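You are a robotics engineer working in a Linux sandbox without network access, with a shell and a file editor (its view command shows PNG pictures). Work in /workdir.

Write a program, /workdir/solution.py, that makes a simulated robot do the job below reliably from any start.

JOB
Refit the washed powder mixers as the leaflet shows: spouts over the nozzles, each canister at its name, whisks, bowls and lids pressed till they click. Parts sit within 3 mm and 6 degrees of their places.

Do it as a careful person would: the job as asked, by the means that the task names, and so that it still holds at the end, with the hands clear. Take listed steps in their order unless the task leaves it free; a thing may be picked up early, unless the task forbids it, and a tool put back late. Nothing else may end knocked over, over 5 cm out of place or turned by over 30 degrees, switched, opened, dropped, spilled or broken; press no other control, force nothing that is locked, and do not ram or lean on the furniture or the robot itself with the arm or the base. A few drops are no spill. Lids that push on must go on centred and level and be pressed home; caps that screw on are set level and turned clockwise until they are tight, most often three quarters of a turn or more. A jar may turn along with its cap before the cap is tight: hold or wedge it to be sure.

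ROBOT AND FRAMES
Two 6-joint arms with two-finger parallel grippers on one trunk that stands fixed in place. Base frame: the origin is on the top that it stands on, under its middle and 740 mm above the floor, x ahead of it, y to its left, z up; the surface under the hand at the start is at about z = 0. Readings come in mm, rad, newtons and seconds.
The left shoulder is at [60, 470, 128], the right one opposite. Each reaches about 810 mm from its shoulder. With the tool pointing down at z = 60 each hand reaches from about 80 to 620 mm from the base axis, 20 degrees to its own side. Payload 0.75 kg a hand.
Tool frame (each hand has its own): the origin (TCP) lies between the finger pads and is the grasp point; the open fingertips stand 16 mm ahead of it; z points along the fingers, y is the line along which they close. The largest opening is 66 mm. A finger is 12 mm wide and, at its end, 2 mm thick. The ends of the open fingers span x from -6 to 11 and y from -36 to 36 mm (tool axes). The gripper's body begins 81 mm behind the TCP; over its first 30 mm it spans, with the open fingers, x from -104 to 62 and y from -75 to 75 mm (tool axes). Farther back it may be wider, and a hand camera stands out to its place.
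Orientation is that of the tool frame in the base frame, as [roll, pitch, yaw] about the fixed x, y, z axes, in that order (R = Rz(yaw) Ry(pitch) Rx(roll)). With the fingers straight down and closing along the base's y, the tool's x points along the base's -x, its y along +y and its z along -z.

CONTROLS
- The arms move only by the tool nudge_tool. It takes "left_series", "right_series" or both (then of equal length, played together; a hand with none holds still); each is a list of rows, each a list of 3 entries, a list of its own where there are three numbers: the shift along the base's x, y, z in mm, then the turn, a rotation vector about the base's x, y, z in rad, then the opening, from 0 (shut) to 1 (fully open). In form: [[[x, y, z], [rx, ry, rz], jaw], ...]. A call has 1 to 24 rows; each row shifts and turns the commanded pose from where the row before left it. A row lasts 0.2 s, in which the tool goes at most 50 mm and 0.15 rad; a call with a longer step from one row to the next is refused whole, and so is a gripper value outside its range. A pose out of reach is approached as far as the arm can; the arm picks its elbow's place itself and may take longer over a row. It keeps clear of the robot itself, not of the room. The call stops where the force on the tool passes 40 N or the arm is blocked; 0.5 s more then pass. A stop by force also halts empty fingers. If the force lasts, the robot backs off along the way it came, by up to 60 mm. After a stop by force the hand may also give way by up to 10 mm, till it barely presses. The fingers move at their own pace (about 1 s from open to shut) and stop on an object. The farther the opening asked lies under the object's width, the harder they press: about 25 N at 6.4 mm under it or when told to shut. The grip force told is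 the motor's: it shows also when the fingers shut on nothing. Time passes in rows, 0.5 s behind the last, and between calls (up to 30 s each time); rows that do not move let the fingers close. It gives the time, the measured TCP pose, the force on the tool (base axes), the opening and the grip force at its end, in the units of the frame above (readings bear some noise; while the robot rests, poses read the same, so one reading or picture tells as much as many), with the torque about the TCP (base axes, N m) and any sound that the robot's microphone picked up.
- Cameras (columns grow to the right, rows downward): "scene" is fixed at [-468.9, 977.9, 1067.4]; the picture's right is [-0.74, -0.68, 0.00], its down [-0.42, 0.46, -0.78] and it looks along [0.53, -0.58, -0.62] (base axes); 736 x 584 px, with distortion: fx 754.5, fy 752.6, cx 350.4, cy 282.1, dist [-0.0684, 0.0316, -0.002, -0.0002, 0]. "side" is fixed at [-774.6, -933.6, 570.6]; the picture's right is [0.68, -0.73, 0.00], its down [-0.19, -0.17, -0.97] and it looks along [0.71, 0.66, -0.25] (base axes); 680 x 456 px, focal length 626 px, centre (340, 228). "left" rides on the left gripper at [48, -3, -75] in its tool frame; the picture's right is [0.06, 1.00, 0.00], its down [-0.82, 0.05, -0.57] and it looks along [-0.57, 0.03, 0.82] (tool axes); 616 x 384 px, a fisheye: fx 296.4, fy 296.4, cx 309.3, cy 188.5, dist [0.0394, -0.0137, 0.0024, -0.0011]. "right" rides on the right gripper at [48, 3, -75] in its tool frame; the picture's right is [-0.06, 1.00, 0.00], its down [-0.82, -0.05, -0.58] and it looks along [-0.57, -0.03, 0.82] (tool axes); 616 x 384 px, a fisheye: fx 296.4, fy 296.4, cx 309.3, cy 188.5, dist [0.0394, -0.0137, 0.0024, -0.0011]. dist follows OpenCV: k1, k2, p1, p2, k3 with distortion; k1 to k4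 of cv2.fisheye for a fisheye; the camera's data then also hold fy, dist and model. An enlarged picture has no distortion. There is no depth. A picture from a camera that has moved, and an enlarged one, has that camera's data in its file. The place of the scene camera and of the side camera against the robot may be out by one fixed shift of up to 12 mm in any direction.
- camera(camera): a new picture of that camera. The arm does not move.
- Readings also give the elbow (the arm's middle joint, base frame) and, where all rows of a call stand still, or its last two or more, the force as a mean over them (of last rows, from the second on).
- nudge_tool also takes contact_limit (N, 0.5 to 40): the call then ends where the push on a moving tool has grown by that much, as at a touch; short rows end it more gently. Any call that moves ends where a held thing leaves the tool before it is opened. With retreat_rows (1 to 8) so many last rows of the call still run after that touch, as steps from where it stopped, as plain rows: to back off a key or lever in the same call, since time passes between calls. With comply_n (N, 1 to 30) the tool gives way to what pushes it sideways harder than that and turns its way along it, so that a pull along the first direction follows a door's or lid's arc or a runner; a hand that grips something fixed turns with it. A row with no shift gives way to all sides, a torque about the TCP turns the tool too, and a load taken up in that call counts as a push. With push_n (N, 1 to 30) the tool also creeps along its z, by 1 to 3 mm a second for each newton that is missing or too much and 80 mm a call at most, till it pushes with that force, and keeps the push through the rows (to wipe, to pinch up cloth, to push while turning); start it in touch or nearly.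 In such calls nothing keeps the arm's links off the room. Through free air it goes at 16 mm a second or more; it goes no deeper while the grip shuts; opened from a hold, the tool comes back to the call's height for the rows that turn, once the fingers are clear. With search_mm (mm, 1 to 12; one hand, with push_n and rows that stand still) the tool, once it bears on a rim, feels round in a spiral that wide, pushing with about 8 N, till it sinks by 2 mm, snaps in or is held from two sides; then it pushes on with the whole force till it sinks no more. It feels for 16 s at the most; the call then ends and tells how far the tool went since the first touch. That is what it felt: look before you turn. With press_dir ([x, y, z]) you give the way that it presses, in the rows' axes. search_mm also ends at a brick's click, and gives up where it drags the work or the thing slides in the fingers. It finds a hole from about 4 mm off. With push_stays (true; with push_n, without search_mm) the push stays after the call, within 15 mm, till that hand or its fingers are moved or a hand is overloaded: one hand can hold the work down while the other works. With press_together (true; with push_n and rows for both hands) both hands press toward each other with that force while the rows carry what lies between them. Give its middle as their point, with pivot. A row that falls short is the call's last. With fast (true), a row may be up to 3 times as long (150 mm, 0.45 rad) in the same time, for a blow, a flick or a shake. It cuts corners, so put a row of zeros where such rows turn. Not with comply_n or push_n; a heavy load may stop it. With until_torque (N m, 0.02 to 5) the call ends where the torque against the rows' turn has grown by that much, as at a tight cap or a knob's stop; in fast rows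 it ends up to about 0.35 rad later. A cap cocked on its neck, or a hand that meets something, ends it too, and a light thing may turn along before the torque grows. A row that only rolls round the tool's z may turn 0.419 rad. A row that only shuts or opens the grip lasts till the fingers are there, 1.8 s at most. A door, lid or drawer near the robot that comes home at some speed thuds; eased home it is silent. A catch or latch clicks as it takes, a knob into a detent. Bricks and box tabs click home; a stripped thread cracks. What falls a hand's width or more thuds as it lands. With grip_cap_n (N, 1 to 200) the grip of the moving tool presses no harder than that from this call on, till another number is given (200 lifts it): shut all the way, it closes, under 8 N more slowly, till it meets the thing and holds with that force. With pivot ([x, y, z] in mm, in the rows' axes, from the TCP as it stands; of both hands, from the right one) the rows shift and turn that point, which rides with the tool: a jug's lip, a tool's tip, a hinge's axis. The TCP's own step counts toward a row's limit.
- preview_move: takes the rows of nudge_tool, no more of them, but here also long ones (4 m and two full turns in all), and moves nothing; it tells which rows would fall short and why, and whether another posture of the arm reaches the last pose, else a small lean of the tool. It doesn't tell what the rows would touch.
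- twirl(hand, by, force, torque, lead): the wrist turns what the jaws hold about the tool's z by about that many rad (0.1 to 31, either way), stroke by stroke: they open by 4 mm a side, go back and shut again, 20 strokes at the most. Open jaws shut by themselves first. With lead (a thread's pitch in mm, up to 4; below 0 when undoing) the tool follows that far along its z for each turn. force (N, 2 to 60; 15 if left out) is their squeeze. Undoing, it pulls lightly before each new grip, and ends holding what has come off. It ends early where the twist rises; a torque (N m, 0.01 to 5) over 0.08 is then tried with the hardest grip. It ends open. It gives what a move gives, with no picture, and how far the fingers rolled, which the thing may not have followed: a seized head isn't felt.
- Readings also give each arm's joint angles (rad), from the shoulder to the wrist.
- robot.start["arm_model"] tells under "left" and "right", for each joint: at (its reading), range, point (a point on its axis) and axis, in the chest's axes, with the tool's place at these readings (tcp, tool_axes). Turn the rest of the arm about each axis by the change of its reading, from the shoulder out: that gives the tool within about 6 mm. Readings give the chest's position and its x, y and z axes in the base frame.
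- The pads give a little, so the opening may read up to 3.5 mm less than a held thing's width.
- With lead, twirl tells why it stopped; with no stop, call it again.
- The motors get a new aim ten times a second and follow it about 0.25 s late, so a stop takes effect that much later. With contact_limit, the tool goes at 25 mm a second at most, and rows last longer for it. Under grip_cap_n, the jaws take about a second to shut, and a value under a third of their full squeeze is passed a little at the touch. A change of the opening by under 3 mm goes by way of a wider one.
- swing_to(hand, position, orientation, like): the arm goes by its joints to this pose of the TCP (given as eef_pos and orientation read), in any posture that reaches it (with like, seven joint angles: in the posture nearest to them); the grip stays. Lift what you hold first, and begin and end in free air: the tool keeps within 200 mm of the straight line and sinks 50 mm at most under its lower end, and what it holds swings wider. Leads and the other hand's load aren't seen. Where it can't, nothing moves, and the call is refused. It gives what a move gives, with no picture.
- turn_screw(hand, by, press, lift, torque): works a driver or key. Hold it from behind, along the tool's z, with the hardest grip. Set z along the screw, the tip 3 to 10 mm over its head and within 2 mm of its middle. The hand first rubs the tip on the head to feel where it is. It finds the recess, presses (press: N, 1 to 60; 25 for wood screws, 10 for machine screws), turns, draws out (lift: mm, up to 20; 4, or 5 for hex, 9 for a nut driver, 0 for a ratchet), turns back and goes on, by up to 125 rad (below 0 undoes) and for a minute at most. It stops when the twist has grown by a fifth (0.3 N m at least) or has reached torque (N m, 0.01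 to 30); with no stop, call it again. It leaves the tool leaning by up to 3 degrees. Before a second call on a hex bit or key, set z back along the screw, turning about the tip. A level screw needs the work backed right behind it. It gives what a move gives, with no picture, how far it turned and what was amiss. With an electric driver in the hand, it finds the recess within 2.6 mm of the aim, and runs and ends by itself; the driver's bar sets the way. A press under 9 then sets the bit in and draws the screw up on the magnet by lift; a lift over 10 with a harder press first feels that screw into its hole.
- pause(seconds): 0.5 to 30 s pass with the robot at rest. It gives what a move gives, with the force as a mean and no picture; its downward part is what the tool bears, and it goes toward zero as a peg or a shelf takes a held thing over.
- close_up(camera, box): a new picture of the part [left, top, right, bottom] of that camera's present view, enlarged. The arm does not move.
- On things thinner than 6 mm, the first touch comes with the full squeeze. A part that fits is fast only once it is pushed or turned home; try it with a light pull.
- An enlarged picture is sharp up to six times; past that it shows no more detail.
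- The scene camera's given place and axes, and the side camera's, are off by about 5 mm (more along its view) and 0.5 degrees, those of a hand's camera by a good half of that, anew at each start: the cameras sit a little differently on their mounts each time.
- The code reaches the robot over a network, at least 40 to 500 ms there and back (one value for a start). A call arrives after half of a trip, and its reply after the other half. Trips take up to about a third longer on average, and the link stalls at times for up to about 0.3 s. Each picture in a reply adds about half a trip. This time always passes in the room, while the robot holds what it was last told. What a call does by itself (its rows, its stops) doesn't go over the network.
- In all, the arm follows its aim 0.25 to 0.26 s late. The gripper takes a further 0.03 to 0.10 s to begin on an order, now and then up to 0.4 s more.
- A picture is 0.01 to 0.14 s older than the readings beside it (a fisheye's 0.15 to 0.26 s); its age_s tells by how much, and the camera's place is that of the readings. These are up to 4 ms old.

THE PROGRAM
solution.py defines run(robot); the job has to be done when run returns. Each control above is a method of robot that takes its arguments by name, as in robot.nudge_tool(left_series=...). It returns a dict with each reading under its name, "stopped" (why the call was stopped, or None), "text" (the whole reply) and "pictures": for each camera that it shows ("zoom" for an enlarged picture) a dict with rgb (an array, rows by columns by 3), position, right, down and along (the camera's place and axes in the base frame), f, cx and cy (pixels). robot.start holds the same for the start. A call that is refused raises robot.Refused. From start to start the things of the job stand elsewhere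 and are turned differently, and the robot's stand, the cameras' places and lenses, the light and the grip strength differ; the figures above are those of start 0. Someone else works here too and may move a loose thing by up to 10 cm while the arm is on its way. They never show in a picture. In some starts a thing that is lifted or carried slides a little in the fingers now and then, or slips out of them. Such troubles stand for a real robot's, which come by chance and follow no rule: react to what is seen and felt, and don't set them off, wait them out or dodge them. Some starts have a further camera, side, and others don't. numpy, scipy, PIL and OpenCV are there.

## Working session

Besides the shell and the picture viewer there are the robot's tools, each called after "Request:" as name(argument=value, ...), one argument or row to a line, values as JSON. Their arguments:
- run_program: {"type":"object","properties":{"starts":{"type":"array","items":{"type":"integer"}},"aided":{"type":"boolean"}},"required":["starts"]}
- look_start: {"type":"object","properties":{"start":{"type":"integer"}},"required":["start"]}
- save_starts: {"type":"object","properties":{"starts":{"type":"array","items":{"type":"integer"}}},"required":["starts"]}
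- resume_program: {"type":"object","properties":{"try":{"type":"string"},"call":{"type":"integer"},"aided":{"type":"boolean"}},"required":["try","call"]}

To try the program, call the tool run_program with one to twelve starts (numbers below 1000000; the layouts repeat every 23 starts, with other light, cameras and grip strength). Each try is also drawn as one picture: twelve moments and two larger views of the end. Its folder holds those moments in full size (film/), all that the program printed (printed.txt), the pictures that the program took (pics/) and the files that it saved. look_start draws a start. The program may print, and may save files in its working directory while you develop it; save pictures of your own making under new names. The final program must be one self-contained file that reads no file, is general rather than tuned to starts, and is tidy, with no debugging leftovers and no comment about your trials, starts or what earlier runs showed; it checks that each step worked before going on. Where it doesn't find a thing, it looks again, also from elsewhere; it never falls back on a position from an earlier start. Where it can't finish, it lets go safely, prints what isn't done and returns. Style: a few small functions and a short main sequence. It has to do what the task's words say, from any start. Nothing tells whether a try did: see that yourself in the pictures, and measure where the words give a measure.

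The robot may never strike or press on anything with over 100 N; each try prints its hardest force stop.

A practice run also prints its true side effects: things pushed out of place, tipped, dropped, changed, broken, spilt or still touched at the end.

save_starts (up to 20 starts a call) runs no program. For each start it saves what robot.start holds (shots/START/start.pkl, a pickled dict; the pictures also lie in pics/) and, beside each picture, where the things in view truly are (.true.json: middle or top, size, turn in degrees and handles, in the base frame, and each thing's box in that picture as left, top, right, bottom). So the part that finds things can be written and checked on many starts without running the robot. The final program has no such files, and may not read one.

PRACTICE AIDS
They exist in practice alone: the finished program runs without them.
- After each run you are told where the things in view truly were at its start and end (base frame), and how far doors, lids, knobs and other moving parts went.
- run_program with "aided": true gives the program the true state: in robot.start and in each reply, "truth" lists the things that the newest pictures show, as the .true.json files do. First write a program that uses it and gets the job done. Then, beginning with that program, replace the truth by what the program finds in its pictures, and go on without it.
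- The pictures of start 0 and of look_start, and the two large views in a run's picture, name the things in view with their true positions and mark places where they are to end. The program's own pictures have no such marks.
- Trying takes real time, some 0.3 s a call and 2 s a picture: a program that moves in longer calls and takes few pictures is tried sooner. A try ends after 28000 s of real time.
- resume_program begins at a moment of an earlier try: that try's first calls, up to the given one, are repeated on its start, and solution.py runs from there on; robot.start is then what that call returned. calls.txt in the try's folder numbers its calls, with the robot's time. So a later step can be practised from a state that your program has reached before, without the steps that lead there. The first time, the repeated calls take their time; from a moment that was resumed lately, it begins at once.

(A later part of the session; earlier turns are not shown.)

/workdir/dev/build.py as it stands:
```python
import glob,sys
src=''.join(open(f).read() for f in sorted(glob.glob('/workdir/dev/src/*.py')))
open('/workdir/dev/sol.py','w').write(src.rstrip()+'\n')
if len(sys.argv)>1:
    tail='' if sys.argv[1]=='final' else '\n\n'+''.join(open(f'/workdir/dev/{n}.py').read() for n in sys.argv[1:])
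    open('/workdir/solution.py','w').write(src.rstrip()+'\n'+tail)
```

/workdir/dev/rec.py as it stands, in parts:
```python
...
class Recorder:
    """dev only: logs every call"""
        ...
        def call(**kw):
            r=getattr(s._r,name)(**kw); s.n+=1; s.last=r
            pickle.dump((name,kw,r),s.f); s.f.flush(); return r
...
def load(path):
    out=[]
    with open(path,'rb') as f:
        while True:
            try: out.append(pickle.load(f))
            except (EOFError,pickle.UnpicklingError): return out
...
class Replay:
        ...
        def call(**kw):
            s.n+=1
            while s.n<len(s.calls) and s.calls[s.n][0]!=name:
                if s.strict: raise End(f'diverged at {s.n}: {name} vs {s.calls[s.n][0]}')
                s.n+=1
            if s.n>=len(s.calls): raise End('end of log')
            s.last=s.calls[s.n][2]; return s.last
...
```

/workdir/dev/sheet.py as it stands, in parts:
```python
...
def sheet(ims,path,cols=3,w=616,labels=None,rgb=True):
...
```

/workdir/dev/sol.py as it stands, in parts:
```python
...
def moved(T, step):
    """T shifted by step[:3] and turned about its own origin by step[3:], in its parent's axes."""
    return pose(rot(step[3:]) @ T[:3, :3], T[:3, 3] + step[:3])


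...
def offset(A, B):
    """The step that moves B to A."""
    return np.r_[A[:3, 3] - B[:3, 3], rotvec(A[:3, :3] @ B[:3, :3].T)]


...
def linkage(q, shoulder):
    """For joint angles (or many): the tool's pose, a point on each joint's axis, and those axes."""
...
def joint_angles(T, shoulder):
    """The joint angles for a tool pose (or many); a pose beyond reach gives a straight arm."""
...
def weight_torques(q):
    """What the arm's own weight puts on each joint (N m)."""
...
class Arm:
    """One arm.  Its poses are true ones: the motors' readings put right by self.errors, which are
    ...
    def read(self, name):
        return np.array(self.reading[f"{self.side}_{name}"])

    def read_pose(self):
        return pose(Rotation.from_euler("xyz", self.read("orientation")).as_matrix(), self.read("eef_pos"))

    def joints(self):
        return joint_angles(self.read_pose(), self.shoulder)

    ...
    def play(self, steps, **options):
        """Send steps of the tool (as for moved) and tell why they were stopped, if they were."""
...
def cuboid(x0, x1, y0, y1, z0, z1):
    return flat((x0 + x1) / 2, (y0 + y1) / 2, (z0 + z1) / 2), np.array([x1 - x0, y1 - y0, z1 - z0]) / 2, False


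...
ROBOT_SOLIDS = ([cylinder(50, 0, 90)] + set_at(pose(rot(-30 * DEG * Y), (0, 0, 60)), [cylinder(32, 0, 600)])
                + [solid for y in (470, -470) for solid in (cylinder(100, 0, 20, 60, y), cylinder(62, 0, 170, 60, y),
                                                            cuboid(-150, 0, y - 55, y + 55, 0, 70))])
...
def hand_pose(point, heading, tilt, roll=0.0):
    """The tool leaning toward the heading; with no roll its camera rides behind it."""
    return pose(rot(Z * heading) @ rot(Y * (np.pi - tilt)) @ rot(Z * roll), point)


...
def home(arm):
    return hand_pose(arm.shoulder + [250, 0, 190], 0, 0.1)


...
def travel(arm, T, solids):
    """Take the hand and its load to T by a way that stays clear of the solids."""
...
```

```bash
cd /workdir; tail -n +17 runs/013_start0/log.txt | cut -c1-260
```

```text
PART seal 55.0 left cost 0.2 lean 10 call 30
  see seal call 32 sup 0.92 [ 2.9 -1.4  1.4 -0.  -0.   0.1]
  settle  41.5/0.9 1.1/0.5 [0.1 1.  0.2 0.2 0.2 0.4]
  see seal call 34 sup 0.93 [ 0.4 -0.5 -0.2 -0.  -0.   0.1]
  settle  15.0/0.5 1.8/0.2 0.2/0.2 [ 0.1  0.2  0.  -0.1 -0.1  0.2]
  settle  9.9/0.2 0.7/0.4 [ 0.6 -0.5  0.1  0.1 -0.  -0.4]
  gap 22.8 5.1 [ 2.3  0.1  1.8 -0.2 -0.1 -0.2]
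  lifted gap 22.8 None
 place cost 4.1
  settle  34.7/1.3 5.3/0.9 2.9/0.4 [ 2.5 -0.1  2.4 -0.4 -0.4  0.2]
  sight call 44 part 0.39 [ 0.2 -1.9 -1.4 -1.1 -0.2  0.2] machine 0.83 651 [ 0.1  0.  -0.5  0.1 -0.   0.2]
  settle  3.2/0.6 1.3/0.2 2.3/0.4 2.3/0.5 1.7/0.4 [-1.5  1.3 -0.1  0.4  0.3 -0.1]
  sight call 50 part 0.82 [-1.2  0.5  1.5  1.2  0.  -0.5] machine 0.88 644 [ 0.1 -0.1 -0.1  0.   0.1  0. ]
  settle  3.7/0.9 2.9/0.3 2.3/0.2 1.6/0.2 [ 0.7 -1.2  0.2 -0.2 -0.2 -0.1]
   down [ 1.8 -0.3 11.8 -0.3 -0.5  0.4] F [ 2.5 -2.8 -0.3] gap 38.8 None [("left joints allow a turn about the tool's z of", [3.84, -2.269])] ["left joints allow a turn about the tool's z of: [3.84, -2.269]"]
   down [ 0.7 -0.4  9.3 -0.6 -0.3  0.5] F [ 0.3 -2.3  1.5] gap 38.8 None [("left joints allow a turn about the tool's z of", [3.84, -2.269])] ["left joints allow a turn about the tool's z of: [3.84, -2.269]"]
   down [ 0.6 -0.5  3.4 -0.5 -0.3 -0.1] F [0.4 0.5 3.6] gap 39.2 None [("left joints allow a turn about the tool's z of", [3.84, -2.269])] ["left joints allow a turn about the tool's z of: [3.84, -2.269]"]
   push4 [ 0.3 -0.5  3.  -0.5 -0.4 -0.1] F [-0.9  1.6  4.3] gap 39.2 None [("left joints allow a turn about the tool's z of", [3.84, -2.269])] ["left joints allow a turn about the tool's z of: [3.84, -2.269]"]
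   rest [ 0.3 -0.5  2.8 -0.5 -0.4 -0.1] F [-0.8  0.9  4.2] gap 39.2 None [("left joints allow a turn about the tool's z of", [3.84, -2.269])] ["left joints allow a turn about the tool's z of: [3.84, -2.269]"]
   open [ 0.5  0.3  0.8 -0.2 -0.3 -0.3] F [0.1 0.6 4.7] gap 40.6 None [("left joints allow a turn about the tool's z of", [3.84, -2.269])] ["left joints allow a turn about the tool's z of: [3.84, -2.269]"]
  see seal call 62 sup 0.88 [-0.4 -0.3  0.5 -0.   0.2  2.7]
PART seal -55.0 left cost 0.2 lean 10 call 62
  see seal call 64 sup 0.94 [ 3.6 -1.   0.9  0.   0.1 -0.3]
  settle  53.9/2.1 1.2/0.1 [-0.4 -1.1  0.4  0.1 -0.1 -0. ]
  see seal call 66 sup 0.91 [ 0.2 -0.2 -0.3  0.   0.  -0. ]
  settle  15.0/0.1 1.3/0.2 1.9/0.3 [ 2.3 -1.9  2.3 -0.3 -0.2  0.1]
  settle  8.7/0.4 2.1/0.8 1.9/0.4 [-1.2  1.6 -0.8  0.3  0.3 -0.2]
  gap 22.0 5.9 [-1.4  2.2 -0.5  0.4  0.5  0.2]
  lifted gap 22.0 None
 place cost 4.0
  settle  43.0/1.8 1.8/0.5 [1.8 0.1 0.1 0.1 0.4 0.3]
  sight call 78 part 0.32 [ 1.7  0.8 -1.6 -1.7 -1.1 -0.8] machine 0.85 649 [ 0.6 -0.2 -0.  -0.   0.1  0.1]
  settle  4.5/2.5 4.6/0.7 3.9/0.5 4.3/0.6 2.7/0.4 [-1.1 -0.8  0.9 -0.1 -0.1 -0.4]
  sight call 84 part 0.85 [-1.9 -2.1 -1.2  0.6  0.6  0.6] machine 0.88 674 [-0.8 -0.   0.   0.1  0.  -0.1]
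  settle  2.1/1.4 6.6/0.9 2.9/0.6 2.6/0.6 [ 1.   0.4 -1.2  0.   0.1  0.1]
   down [ 0.9 -0.8 11.3 -0.4 -0.2 -0. ] F [ 2.9 -5.5  0.6] gap 38.8 None [("left joints allow a turn about the tool's z of", [3.84, -2.094])] ["left joints allow a turn about the tool's z of: [3.84, -2.094]"]
   down [ 1.1  0.   7.5 -0.4 -0.2 -0. ] F [ 0.8 -3.3  0.1] gap 38.8 None [("left joints allow a turn about the tool's z of", [3.84, -2.094])] ["left joints allow a turn about the tool's z of: [3.84, -2.094]"]
   down [ 1.1 -0.1  5.  -0.6 -0.3 -0. ] F [-0.5 -0.1  3.2] gap 38.8 None [("left joints allow a turn about the tool's z of", [3.84, -2.094])] ["left joints allow a turn about the tool's z of: [3.84, -2.094]"]
   push4 [ 1.  -0.1  4.8 -0.7 -0.3 -0. ] F [ 0.7 -2.5  5.8] gap 38.8 None [("left joints allow a turn about the tool's z of", [3.84, -2.094])] ["left joints allow a turn about the tool's z of: [3.84, -2.094]"]
   rest [ 0.7 -0.2  4.6 -0.7 -0.2  0. ] F [-0.3 -2.3  6.4] gap 38.8 None [("left joints allow a turn about the tool's z of", [3.84, -2.094])] ["left joints allow a turn about the tool's z of: [3.84, -2.094]"]
   open [ 0.5  0.   4.5 -0.6 -0.   0. ] F [-1.9  4.  -0.7] gap 40.6 None [("left joints allow a turn about the tool's z of", [3.84, -2.094])] ["left joints allow a turn about the tool's z of: [3.84, -2.094]"]
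  see seal call 96 sup 0.86 [-0.5  0.5  0.6 -0.1  0.3  2.2]
PART whisk 55.0 left cost 0.1 lean 10 call 96
  see whisk call 98 sup 0.77 [ 3.  -1.5  1.7 -0.3 -0.3  0.1]
  settle  61.3/2.8 1.6/0.1 1.2/0.1 [ 0.  -0.5  1.1  0.1 -0.  -0.1]
  see whisk call 101 sup 0.83 [ 0.9 -1.1  1.1 -0.2 -0.2  0.1]
  settle  13.2/0.3 2.0/0.2 1.8/0.2 [ 0.9  1.2  0.5 -0.2 -0.1  0.3]
  settle  9.5/0.4 1.4/0.3 4.9/0.7 [ 0.8 -0.5  1.6  0.2 -0.2 -0. ]
  gap 11.9 24.6 [ 0.5 -0.3  1.1 -0.1 -0.3 -0. ]
  lifted gap 11.9 None
 place cost 0.0
  settle  38.2/1.4 6.8/0.9 1.9/0.4 [ 0.1 -0.1  1.9 -0.2 -0.3  0.1]
  sight call 113 part 0.73 [-1.3  0.2 -0.  -0.4 -1.7  0. ] machine 0.83 784 [ 0.1  0.4 -1.1  0.2  0.2  0.1]
  settle  3.8/1.3 4.1/0.4 0.6/0.3 [-0.4  0.3  0.4 -0.1 -0.1 -0.3]
  sight call 116 part 0.70 [ 0.1  0.   0.1  1.  -1.4  0. ] machine 0.85 669 [ 0.4 -0.6  0.8 -0.1 -0.2  0. ]
  settle  3.0/1.8 3.3/0.4 1.5/0.4 1.6/0.4 [-0.1 -0.1  1.7 -0.1 -0.  -0. ]
   down [ 0.2  0.1 10.9  0.   0.   0. ] F [ 2.4 -2.8  1.6] gap 11.9 None [("left joints allow a turn about the tool's z of", [3.665, -2.269])] ["left joints allow a turn about the tool's z of: [3.665, -2.269]"]
   down [ 0.  -0.   7.8 -0.3 -0.1  0. ] F [ 0.7 -1.7  5. ] gap 11.9 None [("left joints allow a turn about the tool's z of", [3.665, -2.269])] ["left joints allow a turn about the tool's z of: [3.665, -2.269]"]
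   down [ 0.  -0.1  5.1 -0.6 -0.3  0.1] F [-1.6  0.8  8. ] gap 11.9 None [("left joints allow a turn about the tool's z of", [3.665, -2.269])] ["left joints allow a turn about the tool's z of: [3.665, -2.269]"]
   push5 [ 0.  -0.1  5.1 -0.6 -0.3  0.1] F [-1.5  1.1  7.1] gap 11.9 None [("left joints allow a turn about the tool's z of", [3.665, -2.269])] ["left joints allow a turn about the tool's z of: [3.665, -2.269]"]
   push10 [-0.2 -0.   2.7 -0.7 -0.2  0.1] F [-2.8  3.1 12.3] gap 11.9 None [("left joints allow a turn about the tool's z of", [3.665, -2.269]), ('heard', 'snap')] ["left joints allow a turn about the tool's z of: [3.665, -2.269]", 'heard: snap']
   push15 [-0.2 -0.2  2.2 -0.9 -0.4  0.2] F [-4.6  3.7 15.9] gap 11.9 None [("left joints allow a turn about the tool's z of", [3.665, -2.269])] ["left joints allow a turn about the tool's z of: [3.665, -2.269]"]
   push22 [ 1.2 -1.  -2.  -1.2 -1.   0.1] F [-5.3  6.8 23.5] gap 12.2 None [("left joints allow a turn about the tool's z of", [3.665, -2.269])] ["left joints allow a turn about the tool's z of: [3.665, -2.269]"]
   rest [ 1.2 -1.  -2.  -1.2 -1.   0.1] F [-6.3  6.  24.1] gap 12.2 None [("left joints allow a turn about the tool's z of", [3.665, -2.269])] ["left joints allow a turn about the tool's z of: [3.665, -2.269]"]
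   open [ 0.2 -3.2 -1.4 -1.4 -1.2 -0.2] F [0.  0.2 0.1] gap 30.1 None [("left joints allow a turn about the tool's z of", [3.665, -2.269])] ["left joints allow a turn about the tool's z of: [3.665, -2.269]"]
  see whisk call 131 sup 0.82 [ 0.2 -0.2  0.9 -0.4 -0.4 -0.1]
PART whisk -55.0 left cost 0.1 lean 10 call 131
  see whisk call 133 sup 0.79 [ 2.7 -1.   1.2 -0.1 -0.4  0.8]
  settle  51.5/2.1 3.1/0.4 4.5/0.9 [ 0.3  0.1  1.9  0.1 -0.  -0.3]
  see whisk call 137 sup 0.81 [ 0.  -0.3 -0.3 -0.  -0.2  0.4]
  settle  13.3/0.2 3.8/0.2 1.0/0.2 [0.4 0.1 1.  0.2 0.  0. ]
  settle  9.1/0.2 1.3/0.5 1.0/0.3 [ 0.5 -0.1  0.9 -0.3  0.1 -0.2]
  gap 11.9 24.3 [ 1.   0.6  1.1 -0.1 -0.  -0.1]
  lifted gap 11.9 None
 place cost 0.0
  settle  53.3/2.6 8.7/0.8 7.3/0.9 [-0.6 -0.6  2.2 -0.2 -0.2 -0.3]
  sight call 149 part 0.73 [-0.6 -0.8  0.7 -0.3 -2.2  0.1] machine 0.87 586 [ 0.4  0.1  0.  -0.   0.1  0.1]
  settle  4.6/2.0 8.6/0.9 2.6/0.2 2.8/0.4 4.9/0.2 [ 0.7 -1.9  1.7 -0.6 -0.3 -0. ]
  sight call 155 part 0.77 [-0.8  0.2  0.9 -0.4  0.5  0.1] machine 0.88 590 [-0.  -0.  -0.1  0.   0.  -0.1]
  settle  2.8/0.9 2.8/0.2 3.4/0.2 3.9/0.7 [-0.5  0.7 -0.6  0.4  0.2 -0.2]
   down [-0.1  0.4  9.8 -0.1 -0.1  0.1] F [ 1.2 -1.6  4.1] gap 11.9 None [("left joints allow a turn about the tool's z of", [3.84, -2.094])] ["left joints allow a turn about the tool's z of: [3.84, -2.094]"]
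   down [-0.3  0.2  8.3  0.  -0.1  0. ] F [-2.3  4.   5.5] gap 11.9 None [("left joints allow a turn about the tool's z of", [3.84, -2.094])] ["left joints allow a turn about the tool's z of: [3.84, -2.094]"]
   down [-0.2 -0.   6.4  0.  -0.2 -0.1] F [-3.4  4.2 11.9] gap 11.9 None [("left joints allow a turn about the tool's z of", [3.84, -2.094])] ["left joints allow a turn about the tool's z of: [3.84, -2.094]"]
   push5 [ 0.   0.3  5.6  0.1 -0.3 -0.1] F [-2.6  5.1  6.3] gap 11.9 None [("left joints allow a turn about the tool's z of", [3.84, -2.094])] ["left joints allow a turn about the tool's z of: [3.84, -2.094]"]
   push10 [-0.2  0.2  3.8  0.1 -0.2 -0.2] F [-1.8  5.  11.8] gap 11.9 None [("left joints allow a turn about the tool's z of", [3.84, -2.094]), ('heard', 'snap')] ["left joints allow a turn about the tool's z of: [3.84, -2.094]", 'heard: snap']
   push15 [-0.3  0.1  3.5  0.  -0.3 -0.2] F [-2.3  5.  17.1] gap 11.9 None [("left joints allow a turn about the tool's z of", [3.84, -2.094])] ["left joints allow a turn about the tool's z of: [3.84, -2.094]"]
   push22 [-0.1  0.1 -0.4 -0.5 -0.8 -0.4] F [-3.7  7.9 22.7] gap 12.2 None [("left joints allow a turn about the tool's z of", [3.84, -2.094])] ["left joints allow a turn about the tool's z of: [3.84, -2.094]"]
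   rest [-0.1  0.1 -0.4 -0.5 -0.8 -0.4] F [-4.8  8.2 21.8] gap 12.2 None [("left joints allow a turn about the tool's z of", [3.84, -2.094])] ["left joints allow a turn about the tool's z of: [3.84, -2.094]"]
   open [-1.5 -7.6 -0.8 -1.8 -1.1 -0.8] F [-2.2  3.4 16. ] gap 30.1 None [("left joints allow a turn about the tool's z of", [3.84, -2.094])] ["left joints allow a turn about the tool's z of: [3.84, -2.094]"]
  see whisk call 170 sup 0.78 [-0.2  0.2  0.9 -0.3 -0.5  0.1]
PART nozzle 55.0 left cost 0.1 lean 0 call 170
  see nozzle call 172 sup 0.68 [ 2.7 -1.8  0.7 -0.3 -0.2  1.2]
  settle  44.2/1.1 7.0/1.2 3.1/0.2 [-0.7  0.8 -0.5 -0.1  0.1 -0.3]
  see nozzle call 176 sup 0.71 [ 0.2 -0.  -0.1 -0.3 -0.2  0.9]
  settle  15.6/0.7 5.7/0.7 2.4/0.1 [ 0.6 -0.5  3.1 -0.1 -0.1 -0. ]
  settle  7.0/0.2 4.3/0.4 1.1/0.3 [ 0.2 -0.8  0.8  0.2  0.  -0.1]
  gap 21.7 25.1 [ 0.2 -1.9  1.4 -0.2  0.1 -0.1]
  lifted gap 21.7 None
 place cost 0.5
  settle  47.8/4.8 1.8/0.6 [ 0.1 -1.7 -0.6  0.   0.1  0.6]
  sight call 187 part 0.73 [-0.2 -1.2 -0.2  0.1  0.  -0.1] machine 0.87 222 [-0.1  0.4 -1.1 -0.1 -0.4  0.2]
  settle  5.3/0.7 5.1/0.9 2.8/0.4 1.2/0.5 1.2/0.2 [-1.4 -0.4  0.7  0.1  0.2 -0. ]
  sight call 193 part 0.74 [ 0.2  0.2 -0.1  0.4 -0.3 -0.2] machine 0.93 180 [ 0.   0.1  0.  -0.  -0.1  0. ]
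  settle  1.9/0.7 1.3/0.2 1.8/0.1 0.9/0.1 [-0.5 -0.1  0.4  0.   0.1  0.2]
   down [ 1.   0.2 21.  -0.2 -0.2 -0.2] F [ 0.7 -1.   2.1] gap 21.7 None [("left joints allow a turn about the tool's z of", [0.873, -5.061])] ["left joints allow a turn about the tool's z of: [0.873, -5.061]"]
   down [-0.4  0.8  8.7  0.5  0.3  0.3] F [-1.1  1.6  0. ] gap 21.7 None [("left joints allow a turn about the tool's z of", [0.873, -5.061])] ["left joints allow a turn about the tool's z of: [0.873, -5.061]"]
   down [-0.5 -0.7  0.4 -0.3  0.1  0.2] F [-0.1 -0.6  2. ] gap 21.7 None [("left joints allow a turn about the tool's z of", [0.873, -5.061])] ["left joints allow a turn about the tool's z of: [0.873, -5.061]"]
   push4 [ 0.1 -1.  -1.  -0.4 -0.   0.2] F [-0.7 -0.4  5.6] gap 21.7 None [("left joints allow a turn about the tool's z of", [0.873, -5.061])] ["left joints allow a turn about the tool's z of: [0.873, -5.061]"]
   rest [ 0.1 -1.  -1.  -0.4 -0.   0.2] F [-0.8 -0.2  4.4] gap 21.7 None [("left joints allow a turn about the tool's z of", [0.873, -5.061])] ["left joints allow a turn about the tool's z of: [0.873, -5.061]"]
   open [ 0.2 -1.4 -0.8 -0.5 -0.   0.2] F [-1.5 -1.   1.7] gap 39.5 None [("left joints allow a turn about the tool's z of", [0.873, -5.061])] ["left joints allow a turn about the tool's z of: [0.873, -5.061]"]
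  see nozzle call 205 sup 0.70 [ 0.3 -0.8 -0.8 -0.2 -0.1  0.1]
PART nozzle -55.0 right cost 0.1 lean 0 call 205
  see nozzle call 209 sup 0.70 [ 4.4 -1.   0.7 -0.2  0.1  0.5]
  settle  41.1/1.4 3.0/0.4 3.1/0.6 [ 0.9  1.2  2.6  0.5 -0.3 -0.6]
  see nozzle call 213 sup 0.69 [ 0.3 -0.   0.2 -0.4  0.3  0.2]
  settle  12.4/0.4 5.9/0.9 0.7/0.3 [-0.6  0.3 -0.2 -0.3  0.1 -0. ]
  settle  10.2/0.3 1.2/0.6 [-0.5  1.1  0.1  0.3 -0.1  0.5]
  gap 21.3 24.7 [-0.4  1.6  0.6  0.4  0.   0.4]
  lifted gap 21.3 None
 place cost 0.3
  settle  42.9/3.0 9.1/1.2 2.3/0.2 [1.  0.6 1.9 0.3 0.1 0. ]
  sight call 224 part 0.70 [-1.3  1.  -0.5 -0.5  1.5 -0.2] machine 0.72 200 [-1.8 -0.2 -1.2  0.2 -0.3 -0.1]
  settle  4.0/1.3 3.1/0.7 1.1/0.4 1.2/0.4 2.1/0.5 [ 1.1  0.8 -1.7  0.  -0.1 -0.3]
  sight call 230 part 0.74 [-0.1 -0.1 -0.1 -0.1  0.1 -0.2] machine 0.82 192 [ 0.1  0.1 -0.3  0.1 -0.   0.1]
  settle  3.6/0.2 3.7/0.3 4.2/0.8 2.4/0.6 [ 1.4 -0.3  0.5 -0.1 -0.4 -0.2]
   down [-0.   0.3 20.8 -0.   0.1  0.3] F [ 0.2 -0.3  2.3] gap 21.3 None [("right joints allow a turn about the tool's z of", [5.061, -1.047])] ["right joints allow a turn about the tool's z of: [5.061, -1.047]"]
   down [-0.3  0.2  9.6 -0.3  0.1  0.1] F [-0.4  1.   2.2] gap 21.3 None [("right joints allow a turn about the tool's z of", [5.061, -1.047])] ["right joints allow a turn about the tool's z of: [5.061, -1.047]"]
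   down [-0.1 -0.1 -0.1  0.1 -0.1 -0.1] F [-1.8  0.3  0.9] gap 21.3 None [("right joints allow a turn about the tool's z of", [5.061, -1.047])] ["right joints allow a turn about the tool's z of: [5.061, -1.047]"]
   push4 [ 0.1  0.3 -1.3  0.2 -0.1 -0.1] F [-0.7 -1.3  2.9] gap 21.3 None [("right joints allow a turn about the tool's z of", [5.061, -1.047])] ["right joints allow a turn about the tool's z of: [5.061, -1.047]"]
   rest [ 0.1  0.3 -1.3  0.2 -0.1 -0.1] F [-1.1 -1.6  2.4] gap 21.3 None [("right joints allow a turn about the tool's z of", [5.061, -1.047])] ["right joints allow a turn about the tool's z of: [5.061, -1.047]"]
   open [ 0.5  0.2 -1.3  0.2 -0.2 -0.1] F [-0.2 -0.9  1. ] gap 39.5 None [("right joints allow a turn about the tool's z of", [5.061, -1.047])] ["right joints allow a turn about the tool's z of: [5.061, -1.047]"]
  see nozzle call 242 sup 0.75 [ 0.2  0.  -0.8 -0.1 -0.1  0.1]
real 473.5328743457794 242
```

```bash
cd /workdir
cat > dev/t2.py <<'E'
from tools import *; from rec import load
C=load('runs/013_start0/calls.pkl')
class R: start=C[0][2]
a=Arm(R,'left'); cmd=a.read_pose(); k=np.array([1,1,1,1e3,1e3,1e3])
fi=lambda v:' '.join('%4d'%round(x) for x in v)
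for n,(name,kw,r) in enumerate(C[:160]):
    if name!='nudge_tool': continue
    p0=a.read_pose(); q0=a.joints(); a.reading=r
    if 'left_series' not in kw: continue
    c0=cmd
    for row in kw['left_series']: cmd=moved(cmd,np.r_[row[0],row[1]])
    if 38<=n<=56 or 143<=n<=160:
        print(n,len(kw['left_series']),'step',fi(offset(cmd,c0)*k),'| got',fi(offset(a.read_pose(),p0)*k),'| dq',fi((joint_angles(cmd,a.shoulder)-joint_angles(c0,a.shoulder))*1e3),'| got',fi((a.joints()-q0)*1e3),'| gap',r['left_finger_gap'],r['left_grip_force'])
E
python3 dev/t2.py
```

```text
38 2 step    0    0    0    0    0    0 | got   -2    0   -2    6    1   -4 | dq    0    0    0    0    0    0 | got  -11    5    3    8   -4  -14 | gap 22.8 5.1
39 4 step    0    0   35    1   -1    2 | got   -3    3   31   12    9   -3 | dq    0 -118  -56   -4  173    5 | got    1 -109  -47    6  171   -2 | gap 22.8 5.1
40 13 step   86 -223   81   -8  -31  549 | got   92 -223   79    8  -46  552 | dq -311  600 -1019  140  478 -892 | got -323  612 -1008  168  441 -928 | gap 22.8 4.6
41 4 step   -1   -2  -35  -19   11   -4 | got    0   -5  -30  -29   -1    0 | dq    4   31   74  -14 -116   -6 | got    0   28   66   -7 -119  -16 | gap 22.8 5.0
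42 2 step   -1    3   -4   10   12   -4 | got   -3    1   -4    4   11   -6 | dq    5    4    8   -7    2   12 | got    0    3    8   -9   -3    9 | gap 22.8 4.9
43 2 step    2    2    0    6    1    2 | got   -1    2   -3   13    9   -1 | dq    5    1   -1    2    5    3 | got    2    5    1   -2    9    5 | gap 22.8 4.8
45 2 step    2    1   -2   10   -4   -4 | got    2    2   -3   11   -4   -7 | dq    2    6   -2    9    3    3 | got    3    7    0    9    0    7 | gap 37.8 11.9
46 2 step    0    0    1   -1    0    3 | got    0    1    0    5    2    1 | dq    0   -1   -2   -1    3   -3 | got    0    0    2    1    3    0 | gap 38.8 7.7
47 2 step    0   -1    2   -6   -2    3 | got    0    0    0   -1    4    2 | dq   -1   -1   -4   -2    0   -3 | got    1    1   -2   -5    3    1 | gap 38.8 7.1
48 2 step    1   -1    2   -5   -6    1 | got    1    0    1    0   -5    3 | dq   -1   -2   -3    3   -3   -4 | got    0   -1   -1    6    0   -6 | gap 38.8 7.8
49 2 step    0   -1    1   -6   -1   -2 | got    1   -3    1  -13   -5    0 | dq   -1   -1   -2   -3   -3    2 | got    0    0   -3   -2  -11   -1 | gap 38.8 7.4
51 2 step    0    1   -4  -14    3    6 | got    0   -2   -3  -14    3    1 | dq    5   -6   21   -9  -26   -1 | got    2    0    9  -10  -20    3 | gap 38.8 7.3
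52 2 step    0    3   -1    0    0    5 | got    0    3   -3    2    3    4 | dq    3   -6   12    1   -6   -3 | got    4   -1   12   -1   -9   -1 | gap 38.8 8.1
53 2 step    0    0    2   -2   -3    1 | got    0    0    1   -1    0    0 | dq   -1   -5   -1    2    3   -2 | got    0   -2    0   -1    1    1 | gap 38.8 7.7
54 2 step    0    0    2   -1   -3    1 | got   -1    1    1    3    1    2 | dq   -1   -3   -1    3    2   -3 | got    0   -4    1    1    7   -2 | gap 38.8 8.0
55 3 step    1   -1   -4   -4   -4   -1 | got    2   -2    0   -9  -13    6 | dq   -1    6    5    3  -16   -3 | got    0    1    2    9  -16  -12 | gap 38.8 7.6
56 3 step   -2    0   -8    5    9   -8 | got   -1    0   -2   -5    5    1 | dq    0   11   10   -6  -13    8 | got    1    0    8   -6  -10    1 | gap 38.8 7.4
143 4 step    0    0   35    0    0    1 | got   -3    2   20   17   27    2 | dq    0  -38  -57   -1   95    3 | got    0  -20  -39    1   91   -1 | gap 11.9 24.5
144 24 step -215 -208  167  -12  -39  249 | got -207 -213  185  -14  -83  241 | dq -638   70 -683  157  678 -813 | got -645  -22 -581  174  623 -842 | gap 11.9 24.3
145 5 step   10  -23  -65   -2    4   -1 | got    9  -22  -66   -3    2    3 | dq    1   47  140  -11 -184  -36 | got   -1   69  105   -4 -172  -37 | gap 11.9 25.0
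146 5 step   -4    3  -53   -2   45    2 | got  -10    2  -60    4   55   -6 | dq   12  -26  217  -42 -173  -23 | got    3    3  186  -46 -162  -16 | gap 11.9 24.7
147 2 step    6    1    6   -6  -10    9 | got    3    3    0    8   -5    9 | dq    8   -2  -16    6    9    1 | got    5    0    1    8    5   -5 | gap 11.9 24.8
148 2 step    2   -2    7  -14   -5   -1 | got    3   -1    4  -10   -2    5 | dq    3   -2  -18   -2    4    5 | got    5    0  -14   -3    4    1 | gap 11.9 25.2
150 2 step    0    0   -5    3   35   -9 | got    1    0    4  -11   27   -8 | dq   12   17  -19  -32   17   23 | got   13   -1  -14  -32   14   27 | gap 11.9 24.6
151 2 step    0    0   -9   15    7   -1 | got    0   -1   -6   12    9    0 | dq   -1   17   -2    0    1    0 | got    0   21  -17   -3   11    2 | gap 11.9 24.9
152 2 step   -1    1   -2    3   -2   -1 | got    1   -1   -1   -2   -7   -2 | dq   -2   -4   15    3   -9   -1 | got    0    1    2    5   -8    0 | gap 11.9 25.0
153 2 step   -2    2   -1    5    5    1 | got   -2    2   -6    6    3   -1 | dq   -1   -5   12   -2   -1   -2 | got   -1   -1   22    0  -14   -1 | gap 12.2 25.1
154 2 step   -1    0    5   -2    2    2 | got   -1    2    3   10    7    3 | dq    0   -1  -15   -2   15   -1 | got    0    0  -12   -3   24    0 | gap 11.9 24.5
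156 2 step    1   -2   -1   -4  -15   -2 | got    2   -1    1   -2  -12    0 | dq   -4    3    0   12  -13   -4 | got    0    1   -4   10   -4   -2 | gap 11.9 24.9
157 2 step   -1   -2   -2   -2   -3   -2 | got    0   -1    1   -5   -4    0 | dq   -4    1    4    2   -9   -3 | got   -2   -1   -2    1   -3   -3 | gap 11.9 24.6
158 2 step   -1    0   -3    3    1   -3 | got    0   -2    0   -9   -2    1 | dq   -2    2    7    1   -6   -1 | got    0    1   -1   -2   -9   -2 | gap 11.9 25.3
159 2 step   -2    2   -3   12    3   -3 | got   -1    1   -3    5   -1    0 | dq   -2    2    8    2    3    2 | got   -2    0    9    3   -4   -3 | gap 11.9 24.5
```

```bash
cd /workdir; cat > dev/x_fric.py <<'E'
import sys,time; sys.path.insert(0,'/workdir/dev')
from rec import Recorder
def run(robot):
    sys.stdout=open('log.txt','w',buffering=1); robot=Recorder(robot); arms=[Arm(robot,s) for s in ('left','right')]
    for a in arms: travel(a,home(a),ROBOT_SOLIDS+[cuboid(100,600,-600,600,0,200)])
    a=arms[0]; travel(a,hand_pose((230,20,200),-.6,.2),ROBOT_SOLIDS)
    fi=lambda v:' '.join('%4d'%round(x) for x in v); ff=lambda v:' '.join('%5.1f'%x for x in v)
    def do(tag,steps,**o):
        p0=a.read_pose(); q0=a.joints(); t=time.time()
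        if steps is None: a.reading=robot.pause(seconds=1)
        else: a.play(steps,**o)
        s=np.sum(steps,0) if steps is not None else np.zeros(6)
        print('%-6s'%tag,ff(s[:3]),'|',ff(offset(a.read_pose(),p0)[:3]),'|',fi((joint_angles(moved(p0,s),a.shoulder)-q0)*1e3),'|',fi((a.joints()-q0)*1e3),'%.1f'%(time.time()-t))
    z=np.zeros(6); e=np.eye(6)
    for i in range(3): do('pause',None)
    for i in range(4): do('zero',[z]*3)
    for s in (-1,-1,-1,-1,-1,-1,1,1,1,1,1,1): do('slow',[e[2]*s*3/8]*8)
    for s in (-1,-1,-1,-1,-1,-1): do('touch',[e[2]*s*3/2]*2,contact_limit=20)
    for s in (-1,-1,-1,-1,1,1,1,1): do('slowx',[e[0]*s*2/8]*8)
    for i in range(2): do('long',[e[2]*-.8]*20)
    for i in range(2): do('long',[e[2]*.8]*20)
    for i in range(3): do('pause',None)
E
python3 dev/build.py x_fric
```

```text
(no output)
```

Request:
run_program(
  starts=[0],
)

```text
start 0: the program ran to its end; ended at 104 s after 43 calls; force stops 0; side effects: none; picture: runs/014_start0/film.png
truly, at the start (base frame, mm): bowl seal middle [393.0, 256.0, 5.0], turned -44.0 degrees; drink nozzle middle [77.0, -49.0, 17.0], turned -94.0 degrees; steam trap middle [176.0, 75.0, 10.0], turned 144.0 degrees; matcha canister middle [310.0, -399.0, 50.0], turned 59.0 degrees; bowl seal middle [230.0, 326.0, 5.0], turned -166.0 degrees; drink nozzle middle [246.0, -175.0, 25.0], turned -91.0 degrees; steam trap middle [56.0, 228.0, 10.0], turned 138.0 degrees; cocoa canister middle [352.0, 473.0, 50.0], turned 10.0 degrees; whisk wheel middle [246.0, 227.0, 13.0], turned 52.0 degrees; mixer bowl middle [351.0, -116.0, 31.0], turned 145.0 degrees; canister lid middle [523.0, -195.0, 14.0], turned 130.0 degrees; whisk wheel middle [523.0, 226.0,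 13.0], turned 165.0 degrees; mixer bowl middle [366.0, -252.0, 31.0], turned -87.0 degrees; canister lid middle [465.0, 366.0, 14.0], turned -19.0 degrees; nozzle stand middle [246.0, -148.0, 11.0], turned -91.0 degrees
truly, at the end (base frame, mm): bowl seal middle [393.0, 256.0, 5.0], turned -44.0 degrees; drink nozzle middle [77.0, -49.0, 17.0], turned -94.0 degrees; steam trap middle [176.0, 75.0, 10.0], turned 144.0 degrees; matcha canister middle [310.0, -399.0, 50.0], turned 59.0 degrees; bowl seal middle [230.0, 326.0, 5.0], turned -166.0 degrees; drink nozzle middle [246.0, -175.0, 25.0], turned -91.0 degrees; steam trap middle [56.0, 228.0, 10.0], turned 138.0 degrees; cocoa canister middle [352.0, 473.0, 50.0], turned 10.0 degrees; whisk wheel middle [246.0, 227.0, 13.0], turned 52.0 degrees; mixer bowl middle [351.0, -116.0, 31.0], turned 145.0 degrees; canister lid middle [523.0, -195.0, 14.0], turned 130.0 degrees; whisk wheel middle [523.0, 226.0, 13.0], turned 165.0 degrees; mixer bowl middle [366.0, -252.0, 31.0], turned -87.0 degrees; canister lid middle [465.0, 366.0, 14.0], turned -19.0 degrees; nozzle stand middle [246.0, -148.0, 11.0], turned -91.0 degrees
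```

```bash
cd /workdir; cat runs/014_start0/log.txt
```

```text
pause    0.0   0.0   0.0 |  -0.1  -0.3   0.1 |    0    0    0    0    0    0 |    0    1   -1   -1    0   -1 1.0
pause    0.0   0.0   0.0 |   0.0  -0.2   0.1 |    0    0    0    0    0    0 |    0    1   -1    0    1    0 1.3
pause    0.0   0.0   0.0 |  -0.1  -0.5   0.1 |    0    0    0    0    0    0 |   -1    0    0    1   -2   -1 0.9
zero     0.0   0.0   0.0 |   0.0  -0.1   0.1 |    0    0    0    0    0    0 |    0    0   -1    0    1    0 0.8
zero     0.0   0.0   0.0 |  -0.1  -0.2   0.0 |    0    0    0    0    0    0 |    0    1   -1    0    0    0 1.1
zero     0.0   0.0   0.0 |   0.0  -0.1   0.0 |    0    0    0    0    0    0 |    0    0   -1    0    0    0 0.8
zero     0.0   0.0   0.0 |  -0.2  -0.2   0.0 |    0    0    0    0    0    0 |   -1    0   -1    0    0   -1 0.9
slow     0.0   0.0  -3.0 |   0.4  -1.4  -0.1 |    0    0   10    0  -10   -1 |    0    1   -1    1   -6   -1 1.1
slow     0.0   0.0  -3.0 |  -0.2  -0.1  -3.4 |    0    0   10    0  -10   -1 |    0    0   11   -1  -12   -2 1.5
slow     0.0   0.0  -3.0 |   0.1  -0.5  -3.1 |    0    0    9    0  -10   -1 |   -1    1    9    1  -12    0 1.4
slow     0.0   0.0  -3.0 |  -0.2   0.1  -3.5 |    0    1    9    0  -10   -1 |    0    0   12    0  -12   -4 1.2
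slow     0.0   0.0  -3.0 |  -0.3   0.0  -1.9 |    0    1    9    0  -10   -1 |    0    0    6   -1   -5    1 1.8
slow     0.0   0.0  -3.0 |   0.0   0.1  -3.0 |    0    1    9    0  -10   -1 |    0    0   10    1  -11   -2 1.4
slow     0.0   0.0   3.0 |  -0.3   1.3  -0.7 |    0   -1   -9    0   10    1 |    0    0    2    0    5    0 1.2
slow     0.0   0.0   3.0 |  -0.5   0.3   1.2 |    0   -1   -9    0   10    1 |   -1    2   -7    0   10    0 2.2
slow     0.0   0.0   3.0 |   0.1   0.0   2.0 |    0   -1   -9    0   10    1 |    0    0   -6    0    7    0 1.2
slow     0.0   0.0   3.0 |   0.0   0.1   3.6 |    0   -1   -9    0   10    1 |    0    0  -11   -1   13    2 1.4
slow     0.0   0.0   3.0 |   0.0  -0.1   2.8 |    0    0   -9    0   10    1 |   -1    1  -11    2   11   -2 1.9
slow     0.0   0.0   3.0 |   0.3   0.3   3.7 |    0    0   -9    0   10    1 |    0    0  -12    2   14   -1 1.3
touch    0.0   0.0  -3.0 |   0.2  -1.1   0.1 |    0    0    9    0  -10   -1 |    0    1   -1    0   -4    0 0.9
touch    0.0   0.0  -3.0 |   0.3  -1.3  -0.4 |    0    0   10    0  -10   -1 |    0   -2    5   -1  -13    2 1.0
touch    0.0   0.0  -3.0 |  -0.3   0.4  -3.9 |    0    0    9    0  -10   -1 |   -1    1   12    1   -9   -2 0.7
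touch    0.0   0.0  -3.0 |   0.0  -0.1  -2.0 |    0    1    9    0  -10   -1 |    0    1    6    0   -6   -1 0.6
touch    0.0   0.0  -3.0 |   0.0  -0.1  -3.6 |    0    1    9    0  -10   -1 |    0    0   12    1  -13    0 0.8
touch    0.0   0.0  -3.0 |   0.1   0.2  -2.8 |    0    1    9    0  -10   -1 |    0    1    8    0   -8   -3 0.7
slowx   -2.0   0.0   0.0 |  -0.3   0.8  -1.5 |   -4   -2    3    1    0   -4 |    0   -2    7    1   -4   -3 1.5
slowx   -2.0   0.0   0.0 |  -1.0  -0.1  -0.6 |   -4   -2    3    1    0   -4 |   -2    0    3    1   -2   -5 1.1
slowx   -2.0   0.0   0.0 |  -2.3  -0.7  -0.3 |   -4   -2    3    1    0   -4 |   -5    0    1    1    0   -6 1.1
slowx   -2.0   0.0   0.0 |  -1.2  -0.1  -0.5 |   -4   -2    3    1    0   -4 |   -3    1    0    1    2   -3 1.7
slowx    2.0   0.0   0.0 |  -0.2   0.1  -0.3 |    4    2   -3   -1    0    4 |    0    0    2    0   -1   -1 1.6
slowx    2.0   0.0   0.0 |  -0.1   0.0  -0.2 |    4    2   -3   -1    0    4 |    0    0    1    0   -1    2 1.5
slowx    2.0   0.0   0.0 |   0.1   0.0   0.0 |    4    2   -3   -1    0    4 |    0    0    0    0    0    0 1.6
slowx    2.0   0.0   0.0 |   0.2   0.0   0.0 |    4    2   -3   -1    0    4 |    1    0    0   -1   -1    5 1.1
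long     0.0   0.0 -16.0 |   1.8  -1.2 -10.2 |    0    6   45    2  -50   -7 |    3    2   33    1  -46   -1 2.6
long     0.0   0.0 -16.0 |  -0.3   0.9 -16.5 |    0    8   42    2  -50   -7 |    1    5   47    0  -51   -2 2.8
long     0.0   0.0  16.0 |   0.1   2.3   6.0 |    0   -8  -42   -2   49    7 |    1    4  -28    0   46   -2 2.2
long     0.0   0.0  16.0 |   0.8  -1.0  15.5 |    0   -7  -44   -2   50    7 |    0   -1  -50    0   53    4 2.6
pause    0.0   0.0   0.0 |   0.1  -0.1   0.4 |    0    0    0    0    0    0 |    0    0   -2    0    1    0 0.8
pause    0.0   0.0   0.0 |   0.0  -0.1   0.3 |    0    0    0    0    0    0 |   -1   -1    0    1   -1   -1 1.3
pause    0.0   0.0   0.0 |   0.1  -0.2   0.3 |    0    0    0    0    0    0 |    1    0   -1   -2    0    1 0.9
```

```bash
cd /workdir; cat > dev/t2.py <<'E'
from tools import *; from rec import load
np.set_printoptions(linewidth=220)
for path,last,side in (('runs/014_start0/calls.pkl',99,'left'),('runs/013_start0/calls.pkl',57,'left')):
    C=load(path)
    class R: start=C[0][2]
    a=Arm(R,side); cmd=a.read_pose(); L=[];TQ=[];G=[]
    for n,(name,kw,r) in enumerate(C[:last]):
        if name not in('nudge_tool','pause'): continue
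        a.reading=r
        for row in kw.get(side+'_series',[]): cmd=moved(cmd,np.r_[row[0],row[1]])
        if name!='pause' and side+'_series' not in kw: continue
        q=a.joints(); T,P,A=linkage(q,a.shoulder)
        F=a.read('contact_force'); tq=np.sum(np.cross(A,T[:3,3]-P)*F,1)/1000+A@a.read('moment')
        L.append((joint_angles(cmd,a.shoulder)-q)*1e3); TQ.append(tq); G.append(weight_torques(q))
    L,TQ,G=map(np.array,(L,TQ,G))
    if last==99: L,TQ,G=L[2:],TQ[2:],G[2:]; print(np.rint(L.T).astype(int)); print(np.rint(TQ.T*100).astype(int))
    for j in range(6):
        A=np.c_[TQ[:,j]*0+1,TQ[:,j]]; x=np.linalg.lstsq(A,L[:,j],rcond=None)[0]; print(j,x,'res %.1f of %.1f'%(np.std(L[:,j]-A@x),np.std(L[:,j])))
print(C[3][2]['text'])
E
python3 dev/t2.py
```

```text
[[-10 -10  -9  -9  -9  -9  -8  -8  -7  -7  -7  -7  -6  -6  -6  -6  -6  -5  -5  -5  -5  -5  -5  -4  -5  -9 -11 -10 -11  -7  -2   2   5   2   2   1   1   0   1   0]
 [ 17  16  16  16  15  15  14  13  14  13  14  14  15  14  12  12  12  10  10  10  12  11  11  12  11  11   9   7   4   6   9  11  13  17  20   8   3   3   4   4]
 [-26 -24 -24 -23 -22 -22 -21 -11 -13 -12 -15 -12 -13 -24 -26 -29 -27 -26 -23 -12  -8 -10  -6  -9  -8 -12 -11  -9  -6 -10 -15 -18 -21  -9 -15 -28 -23 -21 -21 -20]
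 [ 14  14  14  14  14  14  14  13  14  13  13  14  13  13  13  13  14  12  10  10  11  11  11  11  11  11  11  11  11  10  10   9   9  10  12   9   7   8   6   8]
 [  6   6   8   7   7   7   6   3   5   7   9   5   7  11  11  14  11   9   5  -1   2   2  -1   2   0   3   5   4   2   3   5   5   6   2   4   7   5   4   5   5]
 [-16 -16 -15 -15 -15 -15 -14 -15 -15 -16 -14 -17 -16 -15 -13 -12 -13  -9  -7  -9 -12 -11 -12 -13 -12 -13 -13 -12 -13  -8  -6  -1  -2  -8 -14  -4  -1  -1   0  -2]]
[[  33   28  -26   42   45   34   57  -21    9   19   33   -1   10    2   -5  -18   23   57   33   -6  -16  -33   31   12   35  -17   40   -9   -9  -12   22   22  -30   12  -30   11    8    2  -19    9]
 [  35   20   14   19   13   33   45  -19  -71  -97  -53  -61  -69   46   68   32   43   49   92   21  -75  -79  -29  -39  -72  -11  -15  -45  -61  -24  -10    5    8 -109 -102   98   84   67   71   58]
 [ 151  142  127   93   78  112  121   27  -85 -103  -83  -63 -106   66  188  153  183  159  176   68 -119 -117  -67  -92  -89  -42  -54  -28 -126  -62   21   35   25  -72  -69  154  109   55   63   69]
 [   4    0  -18   12   15    3   20  -13    7   14   16    6    9   -7  -14  -16   -4   12    0  -13    0   -5   13    9   20   -5   20   -6    7    0    5    4  -14   10  -10   -4   -7   -2  -12    4]
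 [ 109  107  100   70   62   81   80   38  -27  -30  -35  -17  -47   24  111  102  121  101   93   49  -55  -52  -34  -49  -29  -31  -32    4  -69  -34   25   31   14    2   -2   69   42    7   14   24]
 [   3    4    5    4    4    3    7    3    4    4   -1    5    3    2    4    0   -4   -3   -2   -2    2    3    4    5    6    3    3    5    5    1   -3   -6   -6    4    4   -1   -7   -4   -5    2]]
0 [-4.64 -4.49] res 3.9 of 4.1
1 [11.29 -2.66] res 3.8 of 4.1
2 [-15.51  -6.24] res 2.9 of 6.9
3 [11.37  3.57] res 2.1 of 2.1
4 [4.58 3.4 ] res 2.6 of 3.2
5 [  -9.36 -106.39] res 3.2 of 5.0
0 [ -7.02 -14.8 ] res 12.1 of 12.6
1 [ 9.53 -4.38] res 20.0 of 20.1
2 [-5.07 -6.57] res 18.9 of 20.3
3 [15.14  5.35] res 18.5 of 18.5
4 [-13.45   7.94] res 21.1 of 21.7
5 [ -17.43 -144.26] res 22.3 of 23.4
time: 10.3
left_eef_pos: [231.6, 147.3, 334.2]
left_orientation: [3.138, 0.169, 2.187]
left_contact_force: [-1.0, 3.3, -3.8]
left_mean force: [-1.91, 3.51, -3.17]
left_moment: [0.06, 0.0, -0.03]
left_finger_gap: 66.1
left_grip_force: 0.1
left_joint angles: [1.096, -0.033, 0.0, 1.258, -0.026, 1.747, 0.134]
left_elbow: [83.0, 426.0, 430.0]
right_eef_pos: [310.5, -469.1, 322.4]
right_orientation: [3.126, 0.096, 3.142]
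right_contact_force: [2.1, 0.3, 1.8]
right_mean force: [2.63, 1.02, 2.32]
right_moment: [0.0, 0.05, -0.01]
right_finger_gap: 66.1
right_grip_force: 0.1
right_joint angles: [-0.01, -0.374, 0.0, 1.634, 0.017, 1.787, -0.005]
right_elbow: [6.2, -469.0, 428.9]
left joints allow a turn about the tool's z of: [3.142, -2.793]
chest position: [0.1, -0.0, 128.0]
chest axes: [[1.0, 0.0, 0.0], [0.0, 1.0, 0.0], [0.0, 0.0, 1.0]]
```

```bash
cd /workdir; rm -f pics/a.png; cat > dev/show.py <<'E'
from tools import *; from rec import load
import glob
run=glob.glob(f'runs/{sys.argv[1]}*')[0]; C=load(run+'/calls.pkl'); ims=[]; lab=[]
for n in map(int,sys.argv[2].split(',')):
    while not C[n][2].get('pictures'): n+=1
    p=list(C[n][2]['pictures'].values())[0]; ims.append((255*(p['rgb']/255.)**.7).astype(np.uint8)); lab.append(n)
sheet(ims,'pics/a.png',cols=min(len(ims),int(sys.argv[4]) if len(sys.argv)>4 else 4),w=int(sys.argv[3]) if len(sys.argv)>3 else 380,labels=lab)
E
python3 dev/show.py 013 44,50,62,116,131,193,213,242
```

```text
(no output)
```

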